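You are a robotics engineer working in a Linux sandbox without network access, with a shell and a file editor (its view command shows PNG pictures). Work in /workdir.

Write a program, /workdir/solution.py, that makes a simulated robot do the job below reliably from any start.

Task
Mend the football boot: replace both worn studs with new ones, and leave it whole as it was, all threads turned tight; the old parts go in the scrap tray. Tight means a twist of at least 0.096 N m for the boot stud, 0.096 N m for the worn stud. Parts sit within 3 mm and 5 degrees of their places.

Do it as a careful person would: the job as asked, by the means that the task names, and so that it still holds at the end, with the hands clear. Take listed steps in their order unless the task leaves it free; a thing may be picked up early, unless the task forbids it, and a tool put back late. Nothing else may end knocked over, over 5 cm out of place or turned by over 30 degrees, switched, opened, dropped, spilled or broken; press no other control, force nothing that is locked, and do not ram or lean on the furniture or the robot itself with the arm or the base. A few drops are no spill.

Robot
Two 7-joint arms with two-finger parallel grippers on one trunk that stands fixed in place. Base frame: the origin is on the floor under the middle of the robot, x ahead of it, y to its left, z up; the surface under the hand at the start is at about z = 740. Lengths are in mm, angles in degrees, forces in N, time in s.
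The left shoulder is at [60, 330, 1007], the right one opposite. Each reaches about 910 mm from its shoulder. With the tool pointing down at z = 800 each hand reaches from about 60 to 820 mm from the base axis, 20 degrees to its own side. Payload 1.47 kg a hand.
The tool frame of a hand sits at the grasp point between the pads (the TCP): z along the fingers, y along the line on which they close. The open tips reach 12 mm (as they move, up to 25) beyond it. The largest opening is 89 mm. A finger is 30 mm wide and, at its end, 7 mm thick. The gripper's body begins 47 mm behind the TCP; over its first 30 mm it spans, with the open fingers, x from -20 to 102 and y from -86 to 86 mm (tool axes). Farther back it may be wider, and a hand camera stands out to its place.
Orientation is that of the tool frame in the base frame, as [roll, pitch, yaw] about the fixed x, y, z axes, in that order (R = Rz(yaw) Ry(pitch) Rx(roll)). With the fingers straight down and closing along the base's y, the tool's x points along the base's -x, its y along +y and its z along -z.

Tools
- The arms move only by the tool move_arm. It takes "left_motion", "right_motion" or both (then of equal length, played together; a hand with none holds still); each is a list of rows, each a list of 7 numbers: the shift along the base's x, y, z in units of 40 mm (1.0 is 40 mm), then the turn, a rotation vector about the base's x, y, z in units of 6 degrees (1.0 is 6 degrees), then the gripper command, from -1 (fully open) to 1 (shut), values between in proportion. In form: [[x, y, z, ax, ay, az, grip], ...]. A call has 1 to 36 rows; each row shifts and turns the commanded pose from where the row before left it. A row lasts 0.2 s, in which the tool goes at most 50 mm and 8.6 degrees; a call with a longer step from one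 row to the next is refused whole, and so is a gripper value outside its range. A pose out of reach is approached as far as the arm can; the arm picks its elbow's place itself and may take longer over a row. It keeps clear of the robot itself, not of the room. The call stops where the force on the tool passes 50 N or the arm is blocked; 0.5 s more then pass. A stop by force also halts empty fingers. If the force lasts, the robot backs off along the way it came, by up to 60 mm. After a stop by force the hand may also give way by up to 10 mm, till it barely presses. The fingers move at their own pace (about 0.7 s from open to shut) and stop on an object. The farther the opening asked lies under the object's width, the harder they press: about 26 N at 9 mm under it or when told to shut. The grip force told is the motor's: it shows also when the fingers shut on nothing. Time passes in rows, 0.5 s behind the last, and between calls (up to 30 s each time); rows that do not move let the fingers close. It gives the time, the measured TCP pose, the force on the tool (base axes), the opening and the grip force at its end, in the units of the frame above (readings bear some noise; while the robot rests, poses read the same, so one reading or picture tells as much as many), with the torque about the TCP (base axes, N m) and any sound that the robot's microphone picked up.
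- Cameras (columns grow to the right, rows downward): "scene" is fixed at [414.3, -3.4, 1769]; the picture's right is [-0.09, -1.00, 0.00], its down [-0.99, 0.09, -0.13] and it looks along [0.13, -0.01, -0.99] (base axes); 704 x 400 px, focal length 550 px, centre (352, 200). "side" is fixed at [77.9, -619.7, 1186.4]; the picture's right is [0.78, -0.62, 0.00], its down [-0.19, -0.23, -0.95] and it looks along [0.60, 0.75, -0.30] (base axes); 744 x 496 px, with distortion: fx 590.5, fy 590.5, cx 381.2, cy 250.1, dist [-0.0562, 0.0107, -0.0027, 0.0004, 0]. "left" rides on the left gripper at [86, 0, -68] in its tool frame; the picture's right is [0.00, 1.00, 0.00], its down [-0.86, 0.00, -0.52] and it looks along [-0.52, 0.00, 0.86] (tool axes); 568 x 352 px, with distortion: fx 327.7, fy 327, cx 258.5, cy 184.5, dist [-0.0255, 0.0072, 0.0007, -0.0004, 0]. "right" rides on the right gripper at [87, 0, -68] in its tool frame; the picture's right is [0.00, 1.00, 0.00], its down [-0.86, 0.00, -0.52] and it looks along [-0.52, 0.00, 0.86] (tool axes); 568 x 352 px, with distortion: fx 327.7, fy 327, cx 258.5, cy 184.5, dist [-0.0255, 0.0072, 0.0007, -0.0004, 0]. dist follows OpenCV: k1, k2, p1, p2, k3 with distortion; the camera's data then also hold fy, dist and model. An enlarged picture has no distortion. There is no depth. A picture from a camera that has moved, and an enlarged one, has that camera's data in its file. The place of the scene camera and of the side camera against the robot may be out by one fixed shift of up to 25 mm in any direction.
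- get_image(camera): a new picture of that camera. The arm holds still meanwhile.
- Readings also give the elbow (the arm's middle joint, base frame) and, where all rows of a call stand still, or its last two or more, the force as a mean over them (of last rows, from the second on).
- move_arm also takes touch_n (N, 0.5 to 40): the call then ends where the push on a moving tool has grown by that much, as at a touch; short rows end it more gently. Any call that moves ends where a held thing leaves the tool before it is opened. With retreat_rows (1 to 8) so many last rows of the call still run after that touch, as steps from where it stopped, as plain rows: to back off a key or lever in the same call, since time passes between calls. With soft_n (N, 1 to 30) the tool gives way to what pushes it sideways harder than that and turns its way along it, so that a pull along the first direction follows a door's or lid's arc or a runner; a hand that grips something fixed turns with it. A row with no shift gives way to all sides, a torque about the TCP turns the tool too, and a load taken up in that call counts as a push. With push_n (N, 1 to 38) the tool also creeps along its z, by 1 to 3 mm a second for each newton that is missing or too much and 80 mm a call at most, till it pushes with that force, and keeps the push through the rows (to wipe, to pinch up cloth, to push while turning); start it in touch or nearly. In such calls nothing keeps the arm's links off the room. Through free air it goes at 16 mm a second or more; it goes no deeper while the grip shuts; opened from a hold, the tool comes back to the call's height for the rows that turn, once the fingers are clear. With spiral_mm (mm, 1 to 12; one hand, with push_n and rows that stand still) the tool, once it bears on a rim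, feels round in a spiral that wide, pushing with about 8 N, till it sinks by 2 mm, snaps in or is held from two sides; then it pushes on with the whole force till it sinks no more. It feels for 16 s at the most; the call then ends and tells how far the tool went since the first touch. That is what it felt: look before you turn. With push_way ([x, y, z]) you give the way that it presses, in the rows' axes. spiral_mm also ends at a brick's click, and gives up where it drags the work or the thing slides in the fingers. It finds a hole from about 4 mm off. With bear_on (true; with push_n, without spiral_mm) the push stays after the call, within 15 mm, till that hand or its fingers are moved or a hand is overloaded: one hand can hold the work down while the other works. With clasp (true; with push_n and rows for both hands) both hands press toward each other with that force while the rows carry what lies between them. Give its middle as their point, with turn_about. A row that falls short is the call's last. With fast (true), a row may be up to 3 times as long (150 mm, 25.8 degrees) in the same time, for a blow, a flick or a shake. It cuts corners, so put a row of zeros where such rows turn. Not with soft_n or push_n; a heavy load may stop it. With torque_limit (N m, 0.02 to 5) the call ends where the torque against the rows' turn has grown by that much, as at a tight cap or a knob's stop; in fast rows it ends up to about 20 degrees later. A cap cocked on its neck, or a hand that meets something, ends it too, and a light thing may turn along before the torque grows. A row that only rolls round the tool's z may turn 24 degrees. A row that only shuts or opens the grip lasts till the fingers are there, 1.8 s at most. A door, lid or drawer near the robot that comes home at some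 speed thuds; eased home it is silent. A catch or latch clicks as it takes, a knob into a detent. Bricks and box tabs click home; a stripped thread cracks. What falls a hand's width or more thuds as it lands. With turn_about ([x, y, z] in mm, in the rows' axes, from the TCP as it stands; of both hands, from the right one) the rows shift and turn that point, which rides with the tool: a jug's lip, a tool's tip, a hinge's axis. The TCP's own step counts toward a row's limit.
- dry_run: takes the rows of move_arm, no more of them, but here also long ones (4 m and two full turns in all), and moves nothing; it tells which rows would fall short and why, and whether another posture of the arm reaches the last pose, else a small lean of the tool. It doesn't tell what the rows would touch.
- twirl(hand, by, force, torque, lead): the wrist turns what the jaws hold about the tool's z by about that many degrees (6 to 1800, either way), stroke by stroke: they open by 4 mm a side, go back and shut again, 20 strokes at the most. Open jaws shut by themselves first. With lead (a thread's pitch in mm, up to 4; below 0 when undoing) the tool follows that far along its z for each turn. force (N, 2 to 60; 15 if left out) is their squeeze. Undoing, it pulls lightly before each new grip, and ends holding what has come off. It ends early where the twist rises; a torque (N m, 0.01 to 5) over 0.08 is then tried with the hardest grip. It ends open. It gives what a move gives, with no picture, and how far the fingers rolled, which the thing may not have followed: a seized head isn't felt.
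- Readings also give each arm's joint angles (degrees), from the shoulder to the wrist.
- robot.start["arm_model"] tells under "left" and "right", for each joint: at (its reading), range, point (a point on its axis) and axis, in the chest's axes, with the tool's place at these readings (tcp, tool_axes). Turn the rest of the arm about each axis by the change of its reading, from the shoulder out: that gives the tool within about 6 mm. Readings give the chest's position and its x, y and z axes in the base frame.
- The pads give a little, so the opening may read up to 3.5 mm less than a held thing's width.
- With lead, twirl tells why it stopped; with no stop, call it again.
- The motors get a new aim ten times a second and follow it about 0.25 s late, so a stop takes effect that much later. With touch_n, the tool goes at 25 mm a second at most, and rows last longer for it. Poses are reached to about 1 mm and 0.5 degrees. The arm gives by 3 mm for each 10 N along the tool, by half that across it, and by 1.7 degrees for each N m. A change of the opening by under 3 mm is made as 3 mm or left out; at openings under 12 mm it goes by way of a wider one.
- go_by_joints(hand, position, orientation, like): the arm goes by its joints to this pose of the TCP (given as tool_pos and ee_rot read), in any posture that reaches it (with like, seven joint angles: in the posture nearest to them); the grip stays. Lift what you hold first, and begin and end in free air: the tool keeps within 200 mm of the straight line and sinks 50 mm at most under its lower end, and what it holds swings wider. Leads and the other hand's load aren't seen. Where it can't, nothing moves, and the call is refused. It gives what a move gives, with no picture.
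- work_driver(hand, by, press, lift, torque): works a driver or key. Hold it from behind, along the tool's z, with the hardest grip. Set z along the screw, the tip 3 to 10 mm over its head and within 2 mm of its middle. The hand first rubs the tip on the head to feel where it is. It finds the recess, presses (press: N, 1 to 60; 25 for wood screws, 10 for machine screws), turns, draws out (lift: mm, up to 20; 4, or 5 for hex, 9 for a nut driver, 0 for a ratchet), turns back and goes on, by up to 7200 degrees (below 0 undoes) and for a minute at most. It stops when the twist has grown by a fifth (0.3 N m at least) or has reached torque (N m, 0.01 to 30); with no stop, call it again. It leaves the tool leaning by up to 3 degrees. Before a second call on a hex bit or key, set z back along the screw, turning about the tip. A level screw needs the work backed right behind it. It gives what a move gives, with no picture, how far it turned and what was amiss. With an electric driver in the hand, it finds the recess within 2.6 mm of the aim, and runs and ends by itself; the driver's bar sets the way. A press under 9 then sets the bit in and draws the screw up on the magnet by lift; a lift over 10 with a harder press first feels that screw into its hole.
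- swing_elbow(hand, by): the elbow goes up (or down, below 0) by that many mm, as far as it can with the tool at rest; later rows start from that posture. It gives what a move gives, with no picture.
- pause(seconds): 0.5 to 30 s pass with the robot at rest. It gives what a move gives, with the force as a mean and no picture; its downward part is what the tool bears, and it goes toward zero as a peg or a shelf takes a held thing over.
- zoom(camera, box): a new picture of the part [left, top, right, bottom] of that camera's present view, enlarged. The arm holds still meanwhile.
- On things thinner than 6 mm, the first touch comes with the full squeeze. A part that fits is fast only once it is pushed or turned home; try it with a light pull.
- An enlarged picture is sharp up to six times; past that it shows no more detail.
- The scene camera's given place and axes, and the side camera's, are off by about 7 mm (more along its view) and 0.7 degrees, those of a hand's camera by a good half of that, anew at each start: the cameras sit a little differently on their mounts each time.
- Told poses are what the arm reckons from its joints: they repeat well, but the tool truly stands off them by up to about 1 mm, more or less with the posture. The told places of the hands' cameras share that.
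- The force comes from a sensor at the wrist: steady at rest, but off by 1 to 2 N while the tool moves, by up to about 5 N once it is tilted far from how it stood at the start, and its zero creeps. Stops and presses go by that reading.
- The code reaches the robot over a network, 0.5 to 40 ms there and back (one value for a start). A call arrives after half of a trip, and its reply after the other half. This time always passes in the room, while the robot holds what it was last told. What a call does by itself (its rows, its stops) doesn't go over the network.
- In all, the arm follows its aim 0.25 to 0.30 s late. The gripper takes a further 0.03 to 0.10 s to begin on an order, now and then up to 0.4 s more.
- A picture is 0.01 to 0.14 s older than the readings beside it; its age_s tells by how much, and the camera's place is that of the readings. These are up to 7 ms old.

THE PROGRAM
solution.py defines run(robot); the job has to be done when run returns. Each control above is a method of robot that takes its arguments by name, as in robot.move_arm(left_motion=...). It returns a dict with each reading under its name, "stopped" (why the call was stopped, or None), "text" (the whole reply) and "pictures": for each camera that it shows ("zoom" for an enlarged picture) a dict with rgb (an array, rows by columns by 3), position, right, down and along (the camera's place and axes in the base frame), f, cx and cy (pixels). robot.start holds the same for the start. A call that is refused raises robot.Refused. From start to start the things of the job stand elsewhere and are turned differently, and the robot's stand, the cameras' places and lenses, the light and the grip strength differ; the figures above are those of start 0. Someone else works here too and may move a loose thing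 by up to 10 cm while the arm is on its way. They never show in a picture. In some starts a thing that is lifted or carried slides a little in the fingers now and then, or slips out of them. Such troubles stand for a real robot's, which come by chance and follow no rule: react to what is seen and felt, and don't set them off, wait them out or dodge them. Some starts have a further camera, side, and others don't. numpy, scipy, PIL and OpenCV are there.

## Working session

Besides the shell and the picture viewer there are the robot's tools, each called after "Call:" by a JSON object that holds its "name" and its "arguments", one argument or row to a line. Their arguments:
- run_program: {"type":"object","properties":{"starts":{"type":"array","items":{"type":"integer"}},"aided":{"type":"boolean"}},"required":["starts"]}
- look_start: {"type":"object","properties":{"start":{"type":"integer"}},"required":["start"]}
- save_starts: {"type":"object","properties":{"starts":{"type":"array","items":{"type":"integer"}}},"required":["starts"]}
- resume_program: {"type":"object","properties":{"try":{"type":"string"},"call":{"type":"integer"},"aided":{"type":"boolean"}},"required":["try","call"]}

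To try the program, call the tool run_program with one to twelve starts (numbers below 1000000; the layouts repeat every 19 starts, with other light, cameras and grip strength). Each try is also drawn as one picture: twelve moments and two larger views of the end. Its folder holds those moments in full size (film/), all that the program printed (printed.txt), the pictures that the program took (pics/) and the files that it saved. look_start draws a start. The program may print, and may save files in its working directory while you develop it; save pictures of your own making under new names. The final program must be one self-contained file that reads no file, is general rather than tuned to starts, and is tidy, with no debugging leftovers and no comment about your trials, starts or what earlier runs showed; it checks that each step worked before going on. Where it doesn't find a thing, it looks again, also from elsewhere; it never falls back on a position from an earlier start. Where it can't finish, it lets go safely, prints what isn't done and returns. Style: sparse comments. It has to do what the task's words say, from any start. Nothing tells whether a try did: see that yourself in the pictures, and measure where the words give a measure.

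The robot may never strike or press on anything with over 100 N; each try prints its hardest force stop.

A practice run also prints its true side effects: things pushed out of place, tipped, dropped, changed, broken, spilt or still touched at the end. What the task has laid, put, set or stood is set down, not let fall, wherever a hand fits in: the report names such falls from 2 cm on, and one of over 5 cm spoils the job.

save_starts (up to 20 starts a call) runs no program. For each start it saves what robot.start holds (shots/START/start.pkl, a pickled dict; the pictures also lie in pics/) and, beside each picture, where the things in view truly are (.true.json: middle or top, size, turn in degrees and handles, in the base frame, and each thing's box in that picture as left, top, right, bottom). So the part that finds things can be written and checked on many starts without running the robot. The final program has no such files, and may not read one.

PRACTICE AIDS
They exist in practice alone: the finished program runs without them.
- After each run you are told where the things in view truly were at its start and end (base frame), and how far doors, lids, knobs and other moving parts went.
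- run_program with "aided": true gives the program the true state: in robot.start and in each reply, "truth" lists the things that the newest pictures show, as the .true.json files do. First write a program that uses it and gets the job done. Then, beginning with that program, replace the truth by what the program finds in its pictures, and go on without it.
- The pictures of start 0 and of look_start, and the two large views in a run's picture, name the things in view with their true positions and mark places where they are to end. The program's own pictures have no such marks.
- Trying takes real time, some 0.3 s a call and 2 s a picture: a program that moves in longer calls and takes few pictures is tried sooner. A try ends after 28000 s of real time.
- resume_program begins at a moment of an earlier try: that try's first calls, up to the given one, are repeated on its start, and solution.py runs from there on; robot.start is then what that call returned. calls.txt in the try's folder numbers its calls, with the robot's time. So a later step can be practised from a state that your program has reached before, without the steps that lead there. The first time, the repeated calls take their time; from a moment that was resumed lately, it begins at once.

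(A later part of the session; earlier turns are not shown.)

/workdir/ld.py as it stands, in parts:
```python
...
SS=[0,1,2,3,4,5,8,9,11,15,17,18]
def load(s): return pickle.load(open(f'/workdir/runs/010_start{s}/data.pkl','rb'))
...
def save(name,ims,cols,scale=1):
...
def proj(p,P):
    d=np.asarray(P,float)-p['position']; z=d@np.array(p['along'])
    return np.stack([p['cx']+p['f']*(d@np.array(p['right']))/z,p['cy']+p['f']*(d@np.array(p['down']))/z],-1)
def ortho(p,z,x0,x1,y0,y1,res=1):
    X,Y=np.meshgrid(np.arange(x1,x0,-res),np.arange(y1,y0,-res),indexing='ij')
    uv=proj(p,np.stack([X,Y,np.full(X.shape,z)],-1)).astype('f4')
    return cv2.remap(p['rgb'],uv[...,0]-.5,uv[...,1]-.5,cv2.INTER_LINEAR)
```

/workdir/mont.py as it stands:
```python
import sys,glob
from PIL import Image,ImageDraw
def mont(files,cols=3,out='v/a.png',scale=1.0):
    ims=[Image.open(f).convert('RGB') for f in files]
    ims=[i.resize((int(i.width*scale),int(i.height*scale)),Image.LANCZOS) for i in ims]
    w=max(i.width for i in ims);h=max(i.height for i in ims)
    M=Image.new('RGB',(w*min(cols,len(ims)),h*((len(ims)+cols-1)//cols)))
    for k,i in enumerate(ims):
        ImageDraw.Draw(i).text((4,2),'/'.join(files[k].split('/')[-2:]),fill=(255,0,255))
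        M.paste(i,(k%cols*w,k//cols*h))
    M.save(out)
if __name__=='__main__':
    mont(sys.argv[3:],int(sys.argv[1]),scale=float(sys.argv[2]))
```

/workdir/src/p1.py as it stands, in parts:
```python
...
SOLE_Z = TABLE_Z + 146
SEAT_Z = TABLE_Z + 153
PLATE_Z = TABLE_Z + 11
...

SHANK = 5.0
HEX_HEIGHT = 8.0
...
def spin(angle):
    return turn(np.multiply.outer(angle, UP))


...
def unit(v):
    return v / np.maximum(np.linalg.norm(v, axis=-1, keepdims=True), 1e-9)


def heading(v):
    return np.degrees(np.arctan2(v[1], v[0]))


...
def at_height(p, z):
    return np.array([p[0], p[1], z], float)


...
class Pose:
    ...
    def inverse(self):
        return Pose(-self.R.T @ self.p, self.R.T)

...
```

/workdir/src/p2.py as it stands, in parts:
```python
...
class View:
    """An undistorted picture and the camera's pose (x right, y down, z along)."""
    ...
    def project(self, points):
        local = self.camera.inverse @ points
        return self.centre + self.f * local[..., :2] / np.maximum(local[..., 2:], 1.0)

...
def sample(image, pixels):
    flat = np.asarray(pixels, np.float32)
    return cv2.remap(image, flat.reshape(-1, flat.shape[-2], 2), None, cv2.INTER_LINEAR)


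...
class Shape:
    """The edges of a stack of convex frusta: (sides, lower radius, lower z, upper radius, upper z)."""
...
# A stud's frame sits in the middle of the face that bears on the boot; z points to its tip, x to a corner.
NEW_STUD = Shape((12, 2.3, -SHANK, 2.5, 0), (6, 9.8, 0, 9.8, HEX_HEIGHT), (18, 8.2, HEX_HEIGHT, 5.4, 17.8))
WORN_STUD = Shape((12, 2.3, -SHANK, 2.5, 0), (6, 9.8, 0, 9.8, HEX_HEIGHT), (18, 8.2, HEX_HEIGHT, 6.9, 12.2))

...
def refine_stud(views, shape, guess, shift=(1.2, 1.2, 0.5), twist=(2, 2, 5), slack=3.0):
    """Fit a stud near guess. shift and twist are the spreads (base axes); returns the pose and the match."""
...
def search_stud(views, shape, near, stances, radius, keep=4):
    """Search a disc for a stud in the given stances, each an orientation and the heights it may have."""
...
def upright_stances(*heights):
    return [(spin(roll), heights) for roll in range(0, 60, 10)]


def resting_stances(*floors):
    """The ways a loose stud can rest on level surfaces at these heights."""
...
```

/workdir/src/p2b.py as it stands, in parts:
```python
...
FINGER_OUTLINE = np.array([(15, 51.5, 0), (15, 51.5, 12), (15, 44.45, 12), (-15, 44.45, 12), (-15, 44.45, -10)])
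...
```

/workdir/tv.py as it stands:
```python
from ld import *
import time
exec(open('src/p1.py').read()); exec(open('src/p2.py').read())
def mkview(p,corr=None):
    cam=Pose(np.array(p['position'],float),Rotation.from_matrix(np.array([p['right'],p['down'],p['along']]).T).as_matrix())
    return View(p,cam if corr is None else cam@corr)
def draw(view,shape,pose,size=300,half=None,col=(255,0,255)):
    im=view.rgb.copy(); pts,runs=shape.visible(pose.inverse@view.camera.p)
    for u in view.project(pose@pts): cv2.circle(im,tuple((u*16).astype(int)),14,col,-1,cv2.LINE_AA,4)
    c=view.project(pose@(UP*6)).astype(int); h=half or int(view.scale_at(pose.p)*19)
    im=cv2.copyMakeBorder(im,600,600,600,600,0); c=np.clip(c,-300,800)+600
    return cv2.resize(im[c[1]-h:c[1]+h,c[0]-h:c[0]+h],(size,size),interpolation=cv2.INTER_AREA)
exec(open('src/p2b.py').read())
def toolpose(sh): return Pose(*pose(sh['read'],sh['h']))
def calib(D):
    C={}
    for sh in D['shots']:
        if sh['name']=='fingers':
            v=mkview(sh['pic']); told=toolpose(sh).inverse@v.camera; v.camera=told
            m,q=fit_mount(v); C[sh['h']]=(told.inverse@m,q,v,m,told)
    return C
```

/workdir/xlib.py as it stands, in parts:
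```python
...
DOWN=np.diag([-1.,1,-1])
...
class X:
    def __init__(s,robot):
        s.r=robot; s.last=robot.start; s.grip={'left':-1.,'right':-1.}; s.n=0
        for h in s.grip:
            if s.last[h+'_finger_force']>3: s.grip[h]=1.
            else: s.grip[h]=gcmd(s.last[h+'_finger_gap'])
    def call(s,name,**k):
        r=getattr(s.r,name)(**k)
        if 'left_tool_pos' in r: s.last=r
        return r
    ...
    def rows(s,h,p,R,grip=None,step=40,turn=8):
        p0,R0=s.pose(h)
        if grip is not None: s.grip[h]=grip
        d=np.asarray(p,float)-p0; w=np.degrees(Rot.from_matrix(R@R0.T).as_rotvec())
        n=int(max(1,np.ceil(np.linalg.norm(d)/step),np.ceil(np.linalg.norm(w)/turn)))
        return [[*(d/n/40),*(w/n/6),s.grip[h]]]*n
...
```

View /workdir/v/a.png

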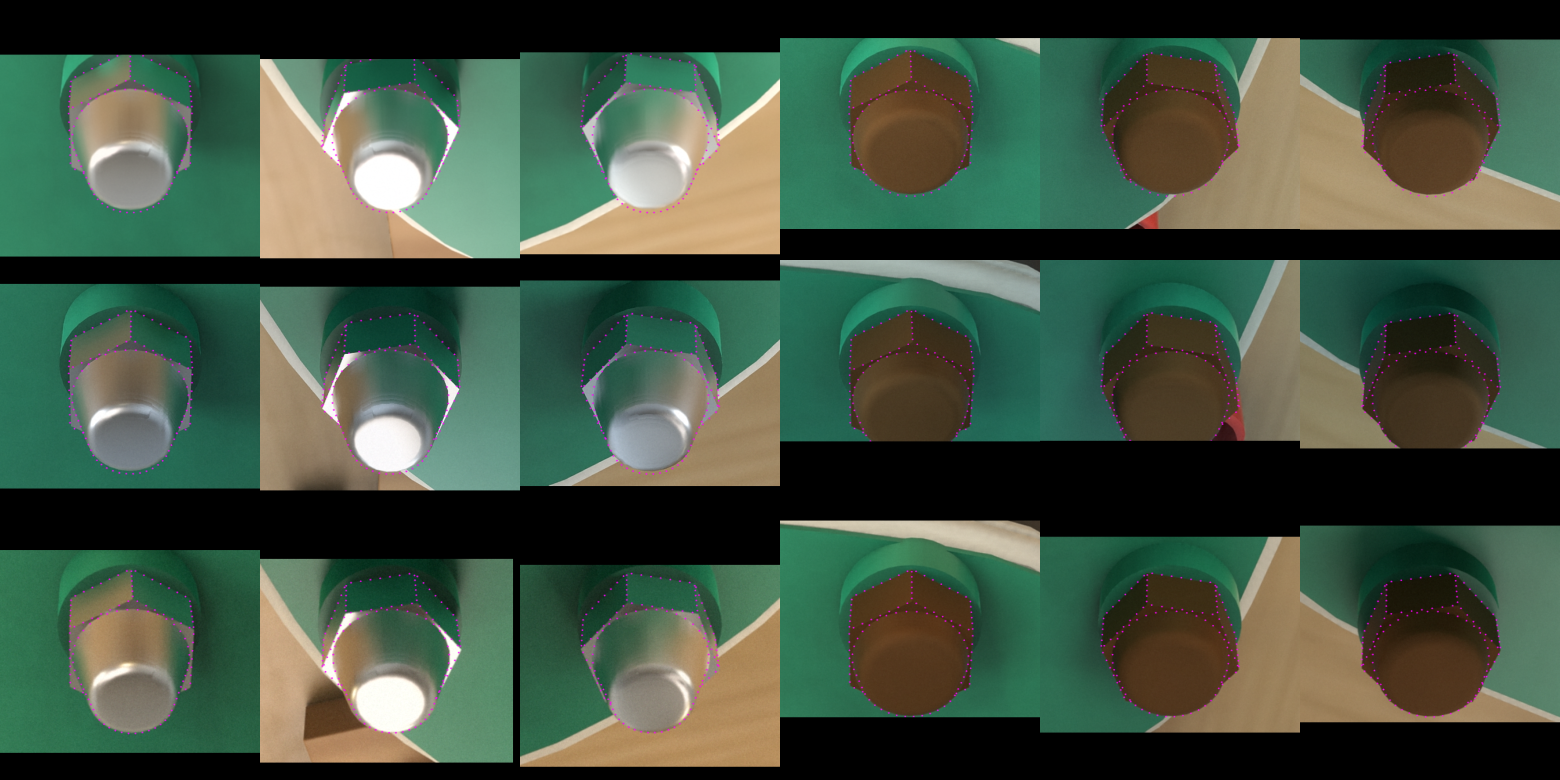

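```bash
cd /workdir; cat > t4.py <<'E'
from tv import *
for s in (0,17):
    D=load(s); print(s,D['mount']['right'][0].round(2),[ (toolpose(sh).inverse@mkview(sh['pic']).camera).p.round(1).tolist() for sh in D['shots'] if sh['h']=='right'])
V={'new':[],'worn':[],'lie':[]}
for s in (0,2,4,11,15):
    D=load(s); C=calib(D)
    for sh in D['shots']:
        if sh['name'] in('cal','loose'):
            v=mkview(sh['pic'],C[sh['h']][0]); P=np.array(sh['P']); k='lie' if sh['name']=='loose' else 'new' if sh['h']=='right' else 'worn'
            ps,m=search_stud([v],WORN_STUD if k=='worn' else NEW_STUD,P,resting_stances(740) if k=='lie' else upright_stances(893),8,2)
            if m>.55: V[k].append((v,ps))
def tot(k,shape,n=7): return np.mean([refine_stud([v],shape,ps,(.4,.4,.4),(1,1,1))[1] for v,ps in V[k][::2][:n]])
def S(r0,r1,z1,hh=8,rh=9.8,sh=5,rs=2.3): return Shape((12,rs,-sh,2.5,0),(6,rh,0,rh,hh),(18,r0,hh,r1,z1))
for a in [(8.2,5.4,17.8),(8.2,5.2,17.6),(8.2,5.4,17.4),(8.2,5.6,17.4),(8.2,5.2,17.9),(8.0,5.3,17.7),(8.4,5.3,17.7),(8.2,5.3,17.7),(8.2,5.3,17.7,7.8),(8.2,5.3,17.7,8.2),(8.2,5.3,17.7,8,9.65),(8.2,5.3,17.7,8,9.95),(8.2,5.3,17.7,8,9.8,4.6)]:
    print(a,'%.3f %.3f'%(tot('new',S(*a)),tot('lie',S(*a))))
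for a in [(8.2,6.9,12.2),(8.0,6.9,12.2),(8.2,7.1,12.0),(8.2,6.7,12.2),(8.2,6.9,11.9),(8.2,6.9,12.5)]: print(a,'%.3f'%tot('worn',S(*a)))
E
python t4.py
```

```text
0 [ 86.8   -0.85 -67.3 ] [[86.8, -1.2, -67.2], [86.8, -1.2, -67.2], [86.8, -0.9, -67.5], [86.7, -1.0, -67.5], [85.7, -0.6, -67.4], [86.8, -0.7, -67.3], [86.1, -0.9, -67.4], [86.7, -1.1, -67.0], [85.5, 0.1, -67.2], [86.7, 0.9, -66.8]]
17 [ 88.49   0.12 -65.85] [[88.4, 0.6, -65.8], [88.4, 0.6, -65.8], [88.2, 0.6, -65.7], [88.5, 0.5, -66.0], [89.0, 1.0, -65.8], [88.4, 0.0, -65.7], [89.1, 0.7, -65.3], [88.5, 1.0, -65.2], [89.9, 1.2, -65.4], [90.4, -0.8, -65.7]]
(8.2, 5.4, 17.8) 0.741 0.732
(8.2, 5.2, 17.6) 0.737 0.727
(8.2, 5.4, 17.4) 0.744 0.733
(8.2, 5.6, 17.4) 0.747 0.736
(8.2, 5.2, 17.9) 0.739 0.727
(8.0, 5.3, 17.7) 0.715 0.731
(8.4, 5.3, 17.7) 0.731 0.720
(8.2, 5.3, 17.7) 0.742 0.733
(8.2, 5.3, 17.7, 7.8) 0.742 0.727
(8.2, 5.3, 17.7, 8.2) 0.737 0.727
(8.2, 5.3, 17.7, 8, 9.65) 0.736 0.713
(8.2, 5.3, 17.7, 8, 9.95) 0.717 0.730
(8.2, 5.3, 17.7, 8, 9.8, 4.6) 0.742 0.727
(8.2, 6.9, 12.2) 0.746
(8.0, 6.9, 12.2) 0.704
(8.2, 7.1, 12.0) 0.750
(8.2, 6.7, 12.2) 0.744
(8.2, 6.9, 11.9) 0.748
(8.2, 6.9, 12.5) 0.730
```

```bash
cd /workdir; sed -i 's/(18, 8.2, HEX_HEIGHT, 5.4, 17.8)/(18, 8.2, HEX_HEIGHT, 5.6, 17.3)/; s/(18, 8.2, HEX_HEIGHT, 6.9, 12.2)/(18, 8.2, HEX_HEIGHT, 7.1, 12.0)/' src/p2.py
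cat >> tv.py <<'E'
def tview(sh,C): return View(sh['pic'],toolpose(sh)@C[sh['h']][3])
E
cat > t5.py <<'E'
from tv import *
# per-edge residuals of the finger outline, and tool offset from three yaws
E=[];RES=[];Z=[]
for s in SS:
    D=load(s); C=calib(D)
    for h,shape in (('right',NEW_STUD),('left',WORN_STUD)):
        c,q,v,m,told=C[h]; v.camera=m; g=cv2.GaussianBlur(v.rgb.astype('f4').mean(2),(0,0),.8); rr=[]
        for line in (FINGER_OUTLINE,(FINGER_OUTLINE*[1,-1,1])[::-1]):
            r=[]
            for a,b in zip(line,line[1:]):
                for ts in (np.linspace(.2,.45,8),np.linspace(.5,.72,8)):
                    px=v.project(a+(b-a)*ts[:,None]); n=unit(px[-1]-px[0])[::-1]*[-1,1]; o=np.arange(-4,4.01,.25)
                    pr=sample(g,px[None]+o[:,None,None]*n).mean(1); d=np.maximum(np.gradient(pr),0)**2
                    r.append((d*o).sum()/d.sum() if pr[-1]-pr[0]>25 else np.nan)
            rr.append(r)
        RES.append(np.r_[rr[0],rr[1]])
        o=[];zz=[]
        for sh in D['shots']:
            if sh['name']=='cal' and sh['h']==h:
                v=tview(sh,C); P=np.array(sh['P'])
                ps,m=search_stud([v],shape,P,upright_stances(893),8,2)
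                zz.append(refine_stud([v],shape,ps,(1.5,1.5,2),(.3,.3,2))[0].p[2])
                ps,m=refine_stud([v],shape,Pose(at_height(ps.p,893),spin(heading(ps.R[:,0]))),(.7,.7,.01),(.01,.01,3))
                T=toolpose(sh); o.append((ps.p[:2]-P[:2],T.R[:2,:2],m))
        A=np.vstack([np.hstack([np.eye(2),R]) for _,R,_ in o]); b=np.concatenate([e for e,_,_ in o])
        x=np.linalg.lstsq(A,b,rcond=None)[0]; E.append(x); Z.append(np.mean(zz))
        print(s,h,'q %.2f'%q,'world',x[:2].round(2),'tool',x[2:].round(2),'res %.2f'%np.abs(A@x-b).max(),np.round(zz,1))
print(np.median(E,0).round(2),np.std(E,0).round(2),np.median(Z))
print(np.nanmean(RES,0).round(2)); print(np.nanstd(RES,0).round(2))
E
python t5.py 2>&1 | grep -v -i warn
```

```text
0 right q 0.59 world [-0.04  0.78] tool [0.48 0.06] res 0.14 [892.3 891.8 891.5]
0 left q 0.56 world [ 0.06 -0.39] tool [ 0.88 -0.06] res 0.21 [891.5 890.9 890.9]
1 right q 0.61 world [-0.21  0.44] tool [0.93 0.03] res 0.12 [891.4 891.3 891.2]
1 left q 0.61 world [0.19 0.78] tool [ 0.64 -0.16] res 0.11 [892.1 891.7 891.7]
2 right q 0.57 world [ 1.25 -0.37] tool [-0.25  0.07] res 0.23 [894.  893.7 893.7]
2 left q 0.56 world [ 0.81 -1.47] tool [0.2 0.1] res 0.23 [892.2 892.3 892.1]
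3 right q 0.61 world [-0.12 -0.09] tool [ 1.02 -0.09] res 0.08 [891.6 891.5 891.4]
3 left q 0.57 world [0.67 0.56] tool [ 0.83 -0.04] res 0.11 [891.6 891.2 891.2]
4 right q 0.58 world [0.38 0.66] tool [0.67 0.1 ] res 0.16 [892.6 891.9 892. ]
4 left q 0.56 world [-0.16 -0.13] tool [ 1.02 -0.11] res 0.17 [891.1 890.9 890.7]
5 right q 0.62 world [ 0.15 -0.31] tool [0.6  0.01] res 0.08 [892.  891.7 891.5]
5 left q 0.61 world [-0.85 -0.46] tool [ 0.7  -0.06] res 0.08 [891.4 891.3 891.4]
8 right q 0.65 world [-0.11  0.4 ] tool [0.63 0.03] res 0.16 [892.  891.8 891.6]
8 left q 0.56 world [0.37 0.24] tool [ 0.9  -0.14] res 0.25 [891.6 891.2 891. ]
9 right q 0.51 world [0.05 0.06] tool [ 0.97 -0.2 ] res 0.04 [891.9 891.6 891.3]
9 left q 0.48 world [0.33 0.32] tool [0.78 0.1 ] res 0.04 [891.3 891.2 891.1]
11 right q 0.62 world [0.14 0.07] tool [0.74 0.05] res 0.07 [892.  891.5 891.3]
11 left q 0.64 world [0.57 0.95] tool [ 1.13 -0.07] res 0.17 [891.6 891.3 891. ]
15 right q 0.64 world [-0.28  1.48] tool [ 0.44 -0.18] res 0.08 [891.8 891.  891.2]
15 left q 0.53 world [0.4  0.03] tool [ 0.74 -0.11] res 0.10 [891.5 891.5 891.1]
17 right q 0.51 world [ 0.04 -0.21] tool [ 0.66 -0.08] res 0.19 [892.2 891.5 891. ]
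17 left q 0.48 world [0.1  0.03] tool [1.02 0.01] res 0.07 [890.8 890.6 890.7]
18 right q 0.44 world [-0.26  0.55] tool [ 1.7  -0.08] res 0.17 [890.1 889.9 889.5]
18 left q 0.49 world [-0.57  0.4 ] tool [ 0.14 -0.61] res 0.17 [892.4 892.  892.1]
[ 0.08  0.15  0.74 -0.06] [0.44 0.58 0.37 0.14] 891.431432828813
[ 0.94  0.83 -0.5  -0.47  1.12  0.98  0.07  0.1   0.02  0.02  0.96  1.14
 -0.43 -0.34  0.76  0.82]
[0.27 0.32 0.29 0.3  0.18 0.16 0.15 0.19 0.22 0.19 0.3  0.23 0.31 0.32
 0.26 0.22]
```

```bash
cd /workdir; python - <<'E'
from tv import *
ims=[]
for s in (18,2):
    D=load(s); C=calib(D)
    for h,(c,q,v,m,told) in C.items():
        v.camera=m; im=v.rgb.copy()
        for sg in (1,-1): cv2.polylines(im,[(v.project(FINGER_OUTLINE*[1,sg,1])*16).astype(int)],False,(255,0,255),1,cv2.LINE_AA,4)
        ims.append(im[120:])
save('a',ims,2)
E
```

```text
(no output)
```

View /workdir/v/a.png

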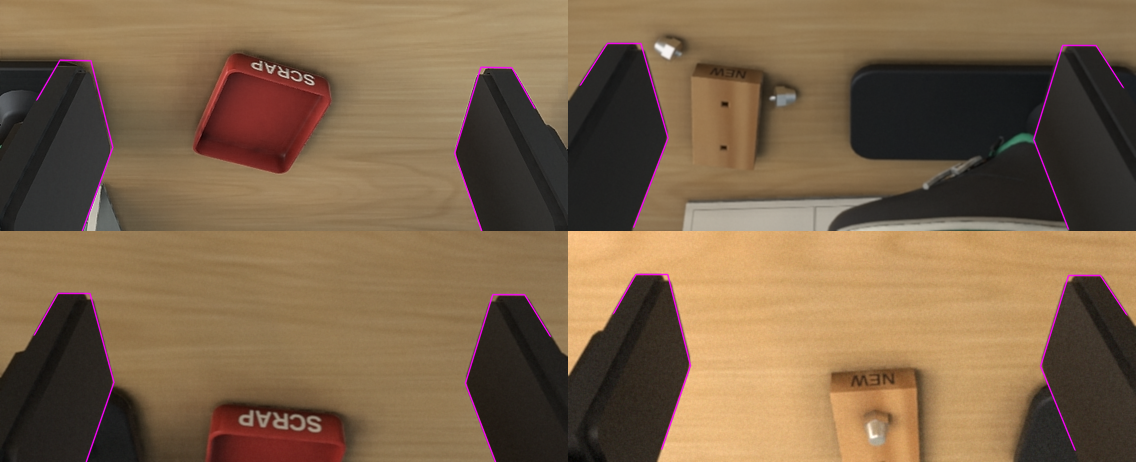

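```bash
cd /workdir; python - <<'E'
from tv import *
D=load(18)
print({k:v for k,v in D['start'].items() if k.startswith(('left','right','chest'))})
for sh in D['shots'][:6]:
    h=sh['h'];r=sh['read']; print(sh['name'],h,r[h+'_tool_pos'],r[h+'_ee_rot'],r[h+'_joint angles'],r[h+'_contact_force'])
import pickle
for s in range(19):
    st=pickle.load(open(f'shots/{s}/start.pkl','rb')); print(s,st['left_tool_pos'],st['left_ee_rot'],st['right_tool_pos'],st['right_ee_rot'],st['chest position'],st['chest axes'][0])
E
head -12 runs/010_start18/calls.txt | cut -c1-250
```

```text
{'left_tool_pos': [376.2, 108.9, 1154.6], 'left_ee_rot': [179.9, 0.0, -179.9], 'left_contact_force': [0.0, 0.0, 0.0], 'left_moment': [0.0, 0.0, 0.0], 'left_finger_gap': 88.8, 'left_finger_force': 0.0, 'left_joint angles': [50.6, -15.9, -12.5, 101.9, -3.4, 93.6, -141.6], 'left_elbow': [49.1, 361.2, 1303.0], 'right_tool_pos': [392.6, -244.6, 1114.6], 'right_ee_rot': [179.7, 0.0, -179.9], 'right_contact_force': [0.0, 0.0, 0.0], 'right_moment': [0.0, 0.0, 0.0], 'right_finger_gap': 88.8, 'right_finger_force': 0.1, 'right_joint angles': [77.0, -39.1, -41.1, 115.6, -24.4, 95.1, -139.6], 'right_elbow': [58.9, -487.8, 1259.0], 'chest position': [-0.0, 0.0, 1007.2], 'chest axes': [[1.0, 0.0004, 0.0], [-0.0004, 1.0, 0.0], [0.0, 0.0, 1.0]]}
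survey left [479.9, 150.2, 1199.7] [180.0, 0.0, -179.9] [44.0, 2.2, -21.6, 75.7, 0.8, 102.3, -157.3] [0.0, 0.5, 0.4]
survey right [480.1, -151.5, 1200.6] [179.9, -0.1, 180.0] [86.5, 4.9, -68.3, 75.5, 4.8, 102.7, -160.6] [-0.1, -0.2, 0.0]
survey2 right [480.1, -151.5, 1200.6] [179.9, -0.1, 180.0] [86.5, 4.9, -68.3, 75.5, 4.8, 102.7, -160.6] [-0.1, -0.2, 0.0]
fingers left [388.5, 214.2, 1002.0] [179.8, -0.2, 180.0] [41.5, -26.3, -18.8, 134.8, -8.8, 70.7, -152.5] [0.0, 0.0, 1.0]
fingers right [385.9, -217.6, 998.5] [-179.9, -0.5, 179.9] [77.7, -39.6, -46.5, 134.2, -28.1, 77.5, -134.6] [-0.2, -0.3, -1.9]
loose right [520.1, -372.1, 950.6] [179.9, -0.2, 179.9] [90.4, -31.6, -84.3, 118.2, -33.8, 69.3, -159.4] [0.0, -0.2, 0.0]
0 [371.4, 122.7, 1161.4] [-180.0, 0.0, -180.0] [355.3, -164.0, 1183.2] [180.0, 0.0, -179.9] [-0.1, -0.1, 1007.0] [1.0, 0.0004, 0.0]
1 [380.4, 92.2, 1182.3] [179.8, 0.0, 179.9] [354.4, -166.0, 1186.3] [-180.0, 0.0, -179.9] [0.1, -0.0, 1007.1] [1.0, 0.0004, 0.0]
2 [365.6, 139.8, 1190.8] [-179.9, 0.0, 179.9] [423.6, -187.5, 1082.5] [-179.9, 0.0, 179.9] [0.1, -0.1, 1006.9] [1.0, 0.0004, 0.0]
3 [358.6, 158.5, 1157.6] [180.0, 0.0, -179.9] [411.5, -212.1, 1087.1] [-180.0, 0.0, -180.0] [-0.1, 0.0, 1007.0] [1.0, 0.0004, 0.0]
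4 [352.2, 170.5, 1100.3] [179.9, 0.0, 180.0] [362.8, -146.9, 1153.6] [179.9, 0.1, -179.9] [0.0, -0.0, 1006.8] [1.0, 0.0004, 0.0]
5 [367.5, 134.6, 1179.3] [180.0, 0.0, 180.0] [338.1, -198.3, 1152.7] [-180.0, 0.1, -179.9] [-0.0, 0.1, 1007.1] [1.0, 0.0, 0.0]
6 [337.8, 197.5, 1166.0] [-179.8, 0.0, 179.8] [375.8, -110.6, 1146.3] [180.0, 0.0, -180.0] [0.0, -0.1, 1006.9] [1.0, 0.0, 0.0]
7 [391.3, 247.5, 1088.2] [180.0, 0.1, -179.9] [359.1, -156.4, 1185.6] [180.0, 0.0, -180.0] [0.2, -0.1, 1006.9] [1.0, 0.0004, 0.0]
8 [340.0, 194.4, 1167.4] [-180.0, 0.2, 179.9] [369.9, -127.9, 1177.2] [180.0, 0.0, -179.9] [0.1, 0.0, 1006.9] [1.0, 0.0004, 0.0]
9 [416.3, 202.4, 1088.4] [180.0, 0.0, -179.9] [358.3, -158.4, 1117.9] [180.0, 0.0, -180.0] [-0.0, 0.1, 1006.9] [1.0, 0.0004, 0.0]
10 [364.4, 144.6, 1177.4] [179.9, 0.0, -179.9] [416.4, -201.3, 1085.7] [-180.0, -0.1, -180.0] [-0.1, 0.2, 1007.1] [1.0, 0.0004, 0.0]
11 [363.5, 145.9, 1116.8] [-180.0, 0.0, -179.9] [402.2, -228.8, 1093.9] [180.0, 0.0, -180.0] [-0.1, 0.1, 1007.0] [1.0, 0.0004, 0.0]
12 [362.4, 148.4, 1188.1] [-180.0, 0.0, -179.9] [346.1, -183.1, 1120.9] [-180.0, 0.0, -179.9] [-0.2, -0.0, 1007.0] [1.0, 0.0004, 0.0]
13 [366.9, 136.6, 1121.5] [180.0, 0.0, -179.9] [358.4, -156.8, 1167.3] [-180.0, -0.1, -179.9] [-0.1, -0.0, 1007.3] [1.0, 0.0004, 0.0]
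14 [349.2, 177.6, 1168.2] [-180.0, -0.1, -180.0] [377.2, -104.4, 1089.5] [180.0, 0.0, -180.0] [0.0, -0.1, 1006.8] [1.0, 0.0, 0.0]
15 [337.2, 199.1, 1124.5] [180.0, 0.0, -180.0] [357.6, -157.9, 1089.4] [-180.0, 0.0, -179.9] [-0.0, 0.1, 1006.9] [1.0, 0.0004, 0.0]
16 [417.7, 199.5, 1085.0] [-179.9, 0.1, -179.9] [363.7, -146.5, 1164.5] [-180.0, 0.0, -180.0] [0.2, -0.0, 1007.0] [1.0, 0.0004, 0.0]
17 [409.2, 216.1, 1117.7] [-179.9, -0.1, -179.9] [353.2, -168.8, 1160.2] [179.9, 0.1, -179.8] [0.0, -0.1, 1006.8] [1.0, 0.0004, 0.0]
18 [376.2, 108.9, 1154.6] [179.9, 0.0, -179.9] [392.6, -244.6, 1114.6] [179.7, 0.0, -179.9] [-0.0, 0.0, 1007.2] [1.0, 0.0004, 0.0]
1 2.2 s move_arm
2 2.3 s zoom
3 2.3 s zoom
4 2.3 s zoom
5 4.3 s move_arm
6 4.3 s zoom
7 4.4 s zoom
8 6.0 s move_arm
9 8.6 s move_arm
10 8.6 s zoom
11 11.3 s move_arm
12 11.3 s zoom
```

```bash
cd /workdir; cat > e8.py <<'E'
def run(robot):
    x=X(robot)
    print({k:v for k,v in robot.start.items() if k not in('pictures','arm_model','truth','text')})
    x.last={**robot.start}
    r=robot.pause(seconds=.5); x.last=r
    def both(pl,pr):
        a=x.rows('left',pl,DOWN); b=x.rows('right',pr,DOWN); n=max(len(a),len(b))
        f=lambda r:[[float(v*len(r)/n) for v in r[0][:6]]+[-1]]*n
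        r=x.call('move_arm',left_motion=f(a),right_motion=f(b)); print(n,r['text'])
    both([340,250,900],[340,-250,900])
    r=robot.zoom(camera='left',box=[0,0,568,352]); print(list(r), r['text'])
    both([340,250,900],[340,-250,900])
    print(robot.dry_run(right_motion=[[20,0,0,0,0,0,-1],[0,0,0,0,0,10,-1]]))
E
sed -i "s/if s.last\[h+'_finger_force'\]>3/if s.last.get(h+'_finger_force',0)>3/; s/gcmd(s.last\[h+'_finger_gap'\])/gcmd(s.last.get(h+'_finger_gap',88.9))/" xlib.py; cat xlib.py e8.py > solution.py
```

```text
(no output)
```

Call:
{"name": "resume_program", "arguments": {
  "try": "010_start18",
  "call": 4
}}

```text
start 18: the program ran to its end; ended at 8 s after 5 calls; force stops 0; side effects: none; picture: runs/011_start18/film.png
truly, at the start (base frame, mm): boot stud middle [581.0, -375.0, 749.0], turned -174.0 degrees; boot stud middle [680.0, -2.0, 899.0], turned -90.0 degrees; boot stud middle [627.0, -127.0, 899.0], turned -90.0 degrees; boot stud middle [637.0, -282.0, 749.0], turned -10.0 degrees; boot stud middle [634.0, -183.0, 899.0], turned -90.0 degrees; boot stud middle [690.0, -183.0, 899.0], turned -90.0 degrees; worn stud middle [637.0, -2.0, 896.0], turned -90.0 degrees; worn stud middle [689.0, -127.0, 896.0], turned -90.0 degrees; scrap tray top [660.0, 195.0, 744.0], turned -111.0 degrees; football boot middle [658.0, -99.0, 816.0], turned -90.0 degrees
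truly, at the end (base frame, mm): boot stud middle [581.0, -375.0, 749.0], turned -174.0 degrees; boot stud middle [680.0, -2.0, 899.0], turned -90.0 degrees; boot stud middle [627.0, -127.0, 899.0], turned -90.0 degrees; boot stud middle [637.0, -282.0, 749.0], turned -10.0 degrees; boot stud middle [634.0, -183.0, 899.0], turned -90.0 degrees; boot stud middle [690.0, -183.0, 899.0], turned -90.0 degrees; worn stud middle [637.0, -2.0, 896.0], turned -90.0 degrees; worn stud middle [689.0, -127.0, 896.0], turned -90.0 degrees; scrap tray top [660.0, 195.0, 744.0], turned -111.0 degrees; football boot middle [658.0, -99.0, 816.0], turned -90.0 degrees; scrap tray middle [660.0, 195.0, 752.0], turned -111.0 degrees; stud block middle [667.0, -337.0, 749.0], turned -98.0 degrees
[0.0, 0.6, -0.1]
left_moment: [-0.1, 0.0, 0.0]
left_finger_gap: 88.8
left_finger_force: 0.1
left_joint angles: [36.4, -25.8, -14.6, 135.1, -7.0, 70.4, -154.4]
left_elbow: [2.0, 389.0, 1292.8]
right_tool_pos: [387.0, -216.7, 1000.7]
right_ee_rot: [179.9, -0.2, 179.9]
right_contact_force: [-0.2, 0.0, -0.1]
right_moment: [0.0, -0.04, 0.0]
right_finger_gap: 88.8
right_finger_force: 0.1
right_joint angles: [77.5, -39.6, -46.3, 134.0, -28.0, 77.4, -134.7]
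right_elbow: [63.1, -493.0, 1255.9]
left joints allow a turn about the tool's z of: [90.0, -360.0]
right joints allow a turn about the tool's z of: [340.0, -90.0]
the left forearm leant on something, up to 34 N
chest position: [-0.0, 0.0, 1007.2]
chest axes: [[1.0, 0.0, 0.0], [0.0, 1.0, 0.0], [0.0, 0.0, 1.0]]
stops so far: 1
stopped in row 8 (left hand): the arm was blocked (forearm on something outside); the commanded pose is now the measured one
['stopped', 'text', '0.97 times; it has an f, cx and cy of its own', 'pictures'] 0.97 times; it has an f, cx and cy of its own
3 t: 8.1
left_tool_pos: [361.4, 234.3, 943.9]
left_ee_rot: [179.0, -0.8, 179.7]
left_contact_force: [-0.4, 0.4, 0.4]
left_moment: [-0.07, -0.05, 0.01]
left_finger_gap: 88.8
left_finger_force: 0.1
left_joint angles: [30.1, -28.8, -11.0, 147.1, -6.6, 62.5, -156.7]
left_elbow: [-17.9, 386.9, 1288.9]
right_tool_pos: [361.4, -234.9, 944.3]
right_ee_rot: [179.9, -0.2, 179.9]
right_contact_force: [0.1, -0.2, 0.1]
right_moment: [0.03, 0.01, -0.01]
right_finger_gap: 88.8
right_finger_force: 0.1
right_joint angles: [71.8, -43.9, -46.7, 146.0, -32.2, 70.7, -133.8]
right_elbow: [41.0, -509.9, 1243.2]
left joints allow a turn about the tool's z of: [80.0, -360.0]
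right joints allow a turn about the tool's z of: [360.0, -70.0]
the left forearm leant on something, up to 49 N
chest position: [-0.0, -0.1, 1007.2]
chest axes: [[1.0, 0.0, 0.0], [0.0, 1.0, 0.0001], [0.0, -0.0001, 1.0]]
hardest press of base, trunk or arm so far: 46 N
stops so far: 2
stopped in row 3 (left hand): the arm was blocked (forearm on something outside); the commanded pose is now the measured one
{'stopped': None, 'text': 'right hand would fall short: row 1, 2 (row 1: joint 1 at its end (1 is at the shoulder); short by 412.0 mm and 0.0 degrees; no clear posture reaches the last pose from here)', 'right hand would fall short': 'row 1, 2 (row 1: joint 1 at its end (1 is at the shoulder); short by 412.0 mm and 0.0 degrees; no clear posture reaches the last pose from here)', 'pictures': {}}
```

```bash
cd /workdir; python - <<'E'
import pickle,numpy as np
for s in range(19):
    st=pickle.load(open(f'shots/{s}/start.pkl','rb')); print(s,{k:np.round(p['position']).tolist() for k,p in st['pictures'].items() if k in('scene','side')})
E
ls runs/011_start18/film | head -20; python mont.py 2 1 $(ls runs/011_start18/film/* | tail -2) $(ls shots/18/pics/*_s*.png)
```

```text
0 {'scene': [414.0, -3.0, 1769.0], 'side': [78.0, -620.0, 1186.0]}
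1 {'scene': [340.0, 131.0, 1698.0], 'side': [213.0, -580.0, 1391.0]}
2 {'scene': [357.0, 91.0, 1717.0], 'side': [580.0, -528.0, 1510.0]}
3 {'scene': [416.0, 4.0, 1738.0], 'side': [382.0, -626.0, 1871.0]}
4 {'scene': [282.0, 32.0, 1719.0], 'side': [357.0, -556.0, 1535.0]}
5 {'scene': [469.0, 105.0, 1790.0], 'side': [380.0, -585.0, 1544.0]}
6 {'scene': [360.0, 114.0, 1751.0], 'side': [250.0, -552.0, 1396.0]}
7 {'scene': [272.0, 230.0, 1708.0], 'side': [276.0, -484.0, 1470.0]}
8 {'scene': [325.0, 176.0, 1738.0], 'side': [253.0, -560.0, 1385.0]}
9 {'scene': [462.0, 52.0, 1771.0], 'side': [231.0, -617.0, 1372.0]}
10 {'scene': [308.0, 95.0, 1736.0], 'side': [342.0, -655.0, 1371.0]}
11 {'scene': [400.0, -123.0, 1709.0], 'side': [652.0, -596.0, 1481.0]}
12 {'scene': [364.0, 35.0, 1742.0], 'side': [245.0, -589.0, 1437.0]}
13 {'scene': [317.0, 47.0, 1751.0], 'side': [183.0, -533.0, 1507.0]}
14 {'scene': [346.0, 159.0, 1760.0], 'side': [372.0, -476.0, 1541.0]}
15 {'scene': [397.0, 205.0, 1762.0], 'side': [-68.0, -839.0, 1424.0]}
16 {'scene': [273.0, 50.0, 1733.0], 'side': [522.0, -492.0, 1614.0]}
17 {'scene': [353.0, 268.0, 1702.0], 'side': [219.0, -582.0, 1377.0]}
18 {'scene': [363.0, -95.0, 1760.0], 'side': [469.0, -747.0, 1411.0]}
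00_0s.png
01_0s.png
02_0s.png
03_6s.png
04_6s.png
05_6s.png
06_6s.png
07_6s.png
08_6s.png
09_8s.png
10_8s.png
11_8s.png
```

View /workdir/v/a.png

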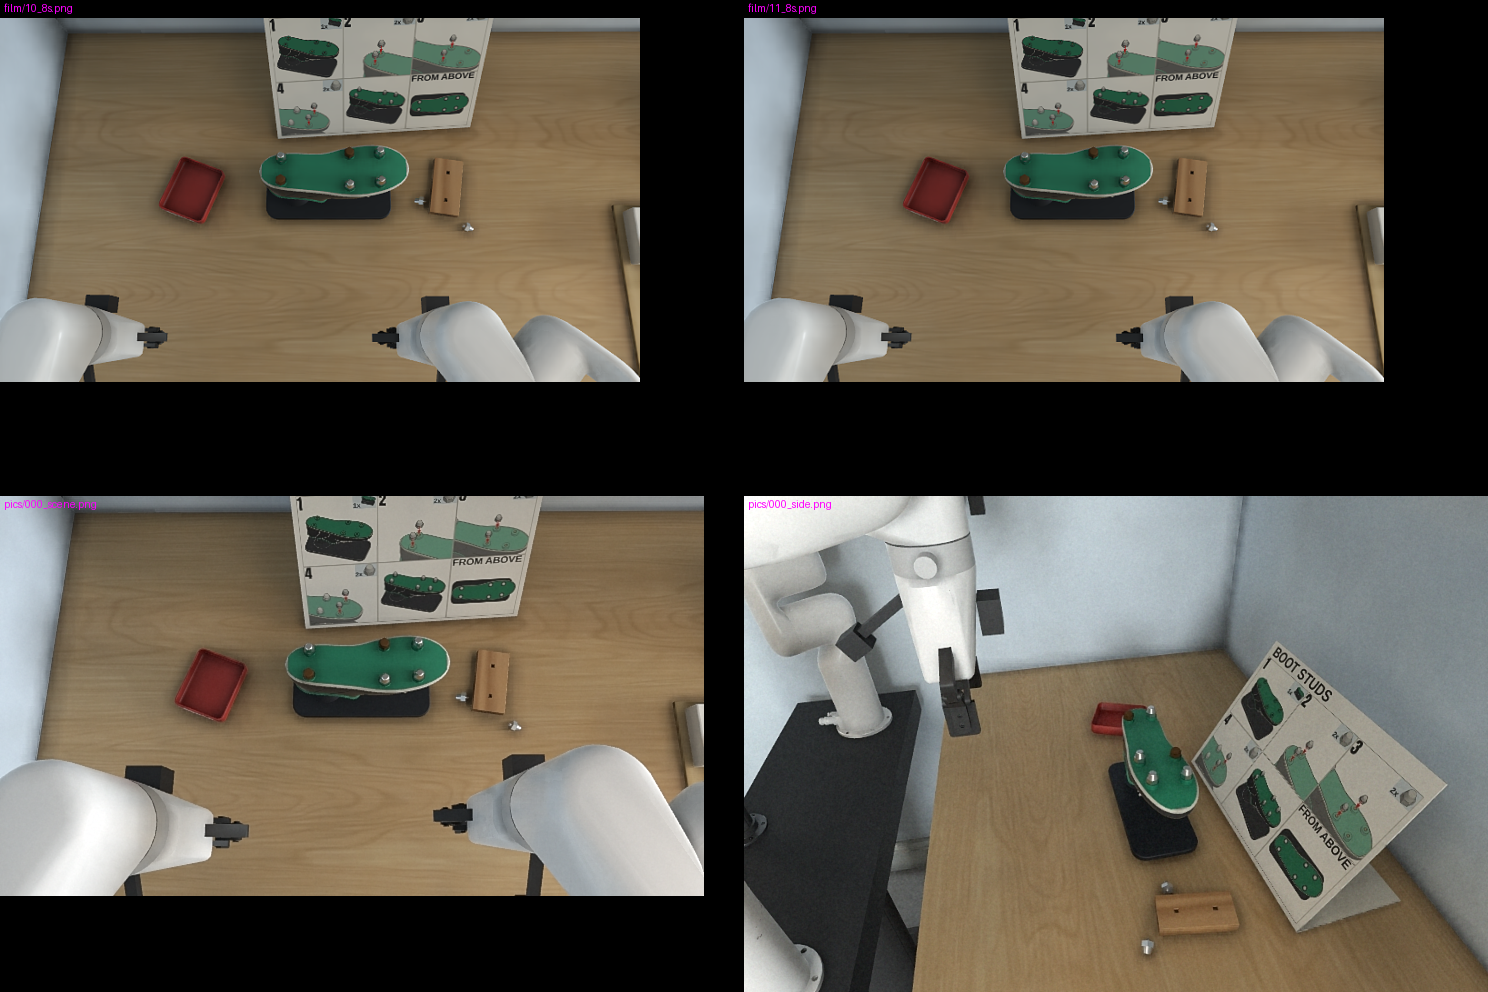

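```bash
cd /workdir; python - <<'E'
from tv import *
ims=[]
for s in range(19):
    st=pickle.load(open(f'shots/{s}/start.pkl','rb')); p=st['pictures']['scene']
    o=ortho(p,740,100,1200,-900,900,5).copy()
    for y in (600,-600,0): o[:,(900-y)//5]=(255,0,255)
    o[:,(900-500)//5]=(0,255,255)
    cv2.putText(o,str(s),(170,210),0,.7,(255,255,0),2); ims.append(o)
save('a',ims,4)
E
```

```text
(no output)
```

View /workdir/v/a.png

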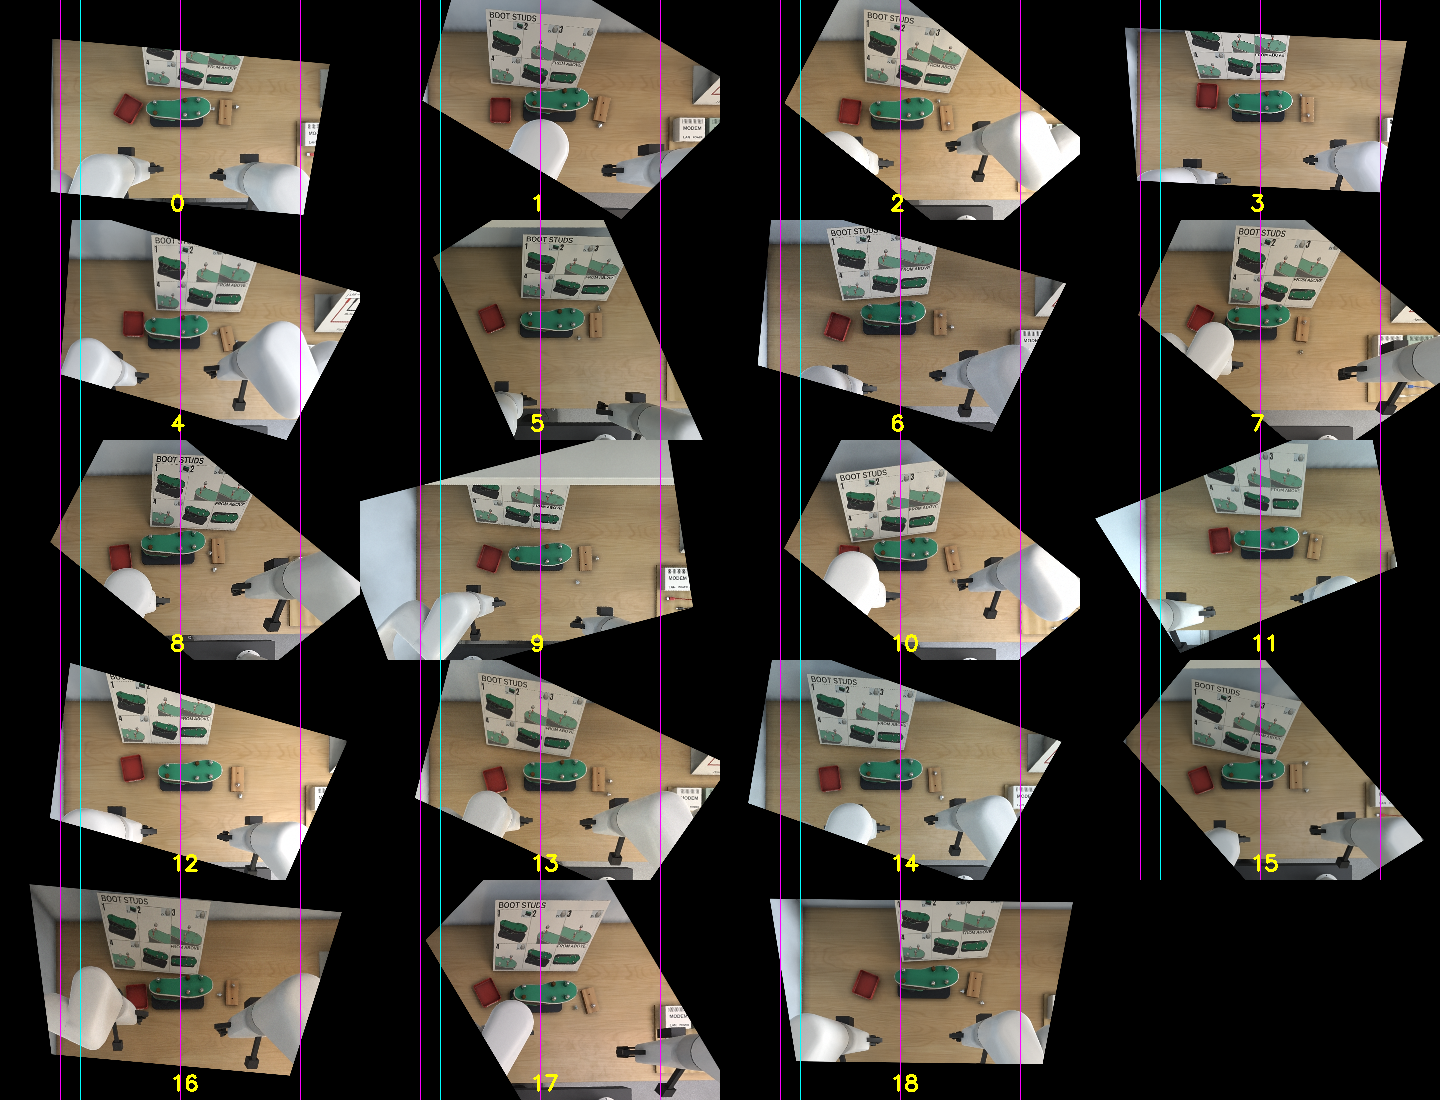

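```bash
cd /workdir
sed -i 's/^SHANK = 5.0/SHANK = 4.8/; s/^SEAT_Z = TABLE_Z + 153/SEAT_Z = TABLE_Z + 152.4/' src/p1.py
sed -i 's/^FINGER_OUTLINE = .*/FINGER_OUTLINE = np.array([(14.8, 51.5, 0), (14.8, 51.5, 11.3), (14.8, 44.3, 11.3), (-15, 44.3, 11.3), (-15, 44.45, -10)])/' src/p2b.py
python - <<'E'
from tv import *
ims=[]
for s in (1,2,9,17):
    D=load(s); sh=[x for x in D['shots'] if x['name']=='survey2'][0]
    L=np.log(cv2.GaussianBlur(sh['pic']['rgb'].astype('f4'),(0,0),1)+8); L-=np.median(L[:90].reshape(-1,3),0)
    a=L[...,0]-L[...,1]; b=L[...,2]-L[...,1]
    f=lambda v,k:np.clip(128+v*k,0,255).astype('u1')
    ims+=[sh['pic']['rgb'],f(a,900),f(b,500)]
    sv=[x for x in D['shots'] if x['name']=='survey']
    for x in sv:
        L=np.log(x['pic']['rgb'].astype('f4')+8); w=np.median(L[:90].reshape(-1,3),0); T={t['name']:t for t in D['truth']}
        bt=np.array(T['football boot']['centre']); o=[]
        for n,P in (('sole',[bt[0],bt[1]+30,886]),('worn',[bt[0]-22,bt[1]+97,903]),('silver',[bt[0]-24,bt[1]-84,908]),('tray',[*(T['scrap tray'].get('top') or T['scrap tray']['centre'])[:2],744]),('plate',[bt[0]-50,bt[1],751]),('card',[*T['leaflet']['centre'][:2],873] if 'leaflet' in T else [800,0,800])):
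            u,v=proj(x['pic'],P).astype(int)
            if 0<u<567 and 0<v<350: c=L[v-1:v+2,u-1:u+2].mean((0,1))-w; o.append('%s %.2f %.2f %.2f'%(n,c[0]-c[1],c[2]-c[1],c.mean()))
        print(s,x['h'],np.exp(w).round(),' | '.join(o))
save('a',ims,3,.8)
E
```

```text
1 left [152. 143. 114.] sole -1.04 0.02 -0.55 | worn 0.16 -0.20 -0.91 | silver -0.11 0.19 -0.01 | tray 0.75 0.23 -0.72 | plate -0.19 0.30 -1.06 | card -0.19 0.26 -1.12
1 right [161. 139. 106.] sole -1.08 0.05 -0.55 | worn 0.13 -0.16 -0.92 | silver -0.16 0.26 -0.05 | tray 0.74 0.25 -0.71 | plate -0.27 0.35 -1.30 | card -0.32 0.18 -1.04
2 left [173. 144. 103.] sole -1.03 0.04 -0.42 | worn 0.18 -0.18 -0.85 | silver -0.15 0.27 0.13 | tray 0.81 0.18 -0.76 | plate -0.20 0.36 -1.01 | card -0.15 0.30 -1.03
2 right [221. 175. 120.] sole -1.13 0.03 -0.60 | worn 0.14 -0.24 -1.04 | silver -0.54 0.13 -0.32 | tray 0.79 0.18 -0.89 | plate -0.22 0.37 -1.31 | card -0.24 0.27 -1.00
9 left [175. 149. 113.] sole -1.01 0.01 -0.49 | worn 0.18 -0.20 -0.80 | silver -0.11 0.21 0.25 | tray 0.77 0.21 -0.73 | plate -0.19 0.33 -1.02 | card -0.90 -0.01 -0.74
9 right [162. 139. 107.] sole -1.05 0.03 -0.54 | worn -0.49 0.01 -0.70 | silver -0.31 0.21 -0.23 | tray 0.75 0.23 -0.75 | plate -0.24 0.35 -1.31 | card -0.77 0.04 -0.76
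17 left [170. 152. 120.] sole -1.04 0.02 -0.42 | worn -0.10 -0.10 -0.76 | silver -0.63 0.12 -0.16 | tray 0.79 0.21 -0.74 | plate -0.21 0.36 -0.97 | card -0.39 0.15 -0.60
17 right [189. 157. 120.] sole -1.10 0.03 -0.58 | worn 0.05 -0.16 -1.01 | silver -0.44 0.16 -0.26 | tray 0.81 0.21 -0.89 | plate -0.21 0.36 -1.34 | card -0.90 0.01 -0.75
```

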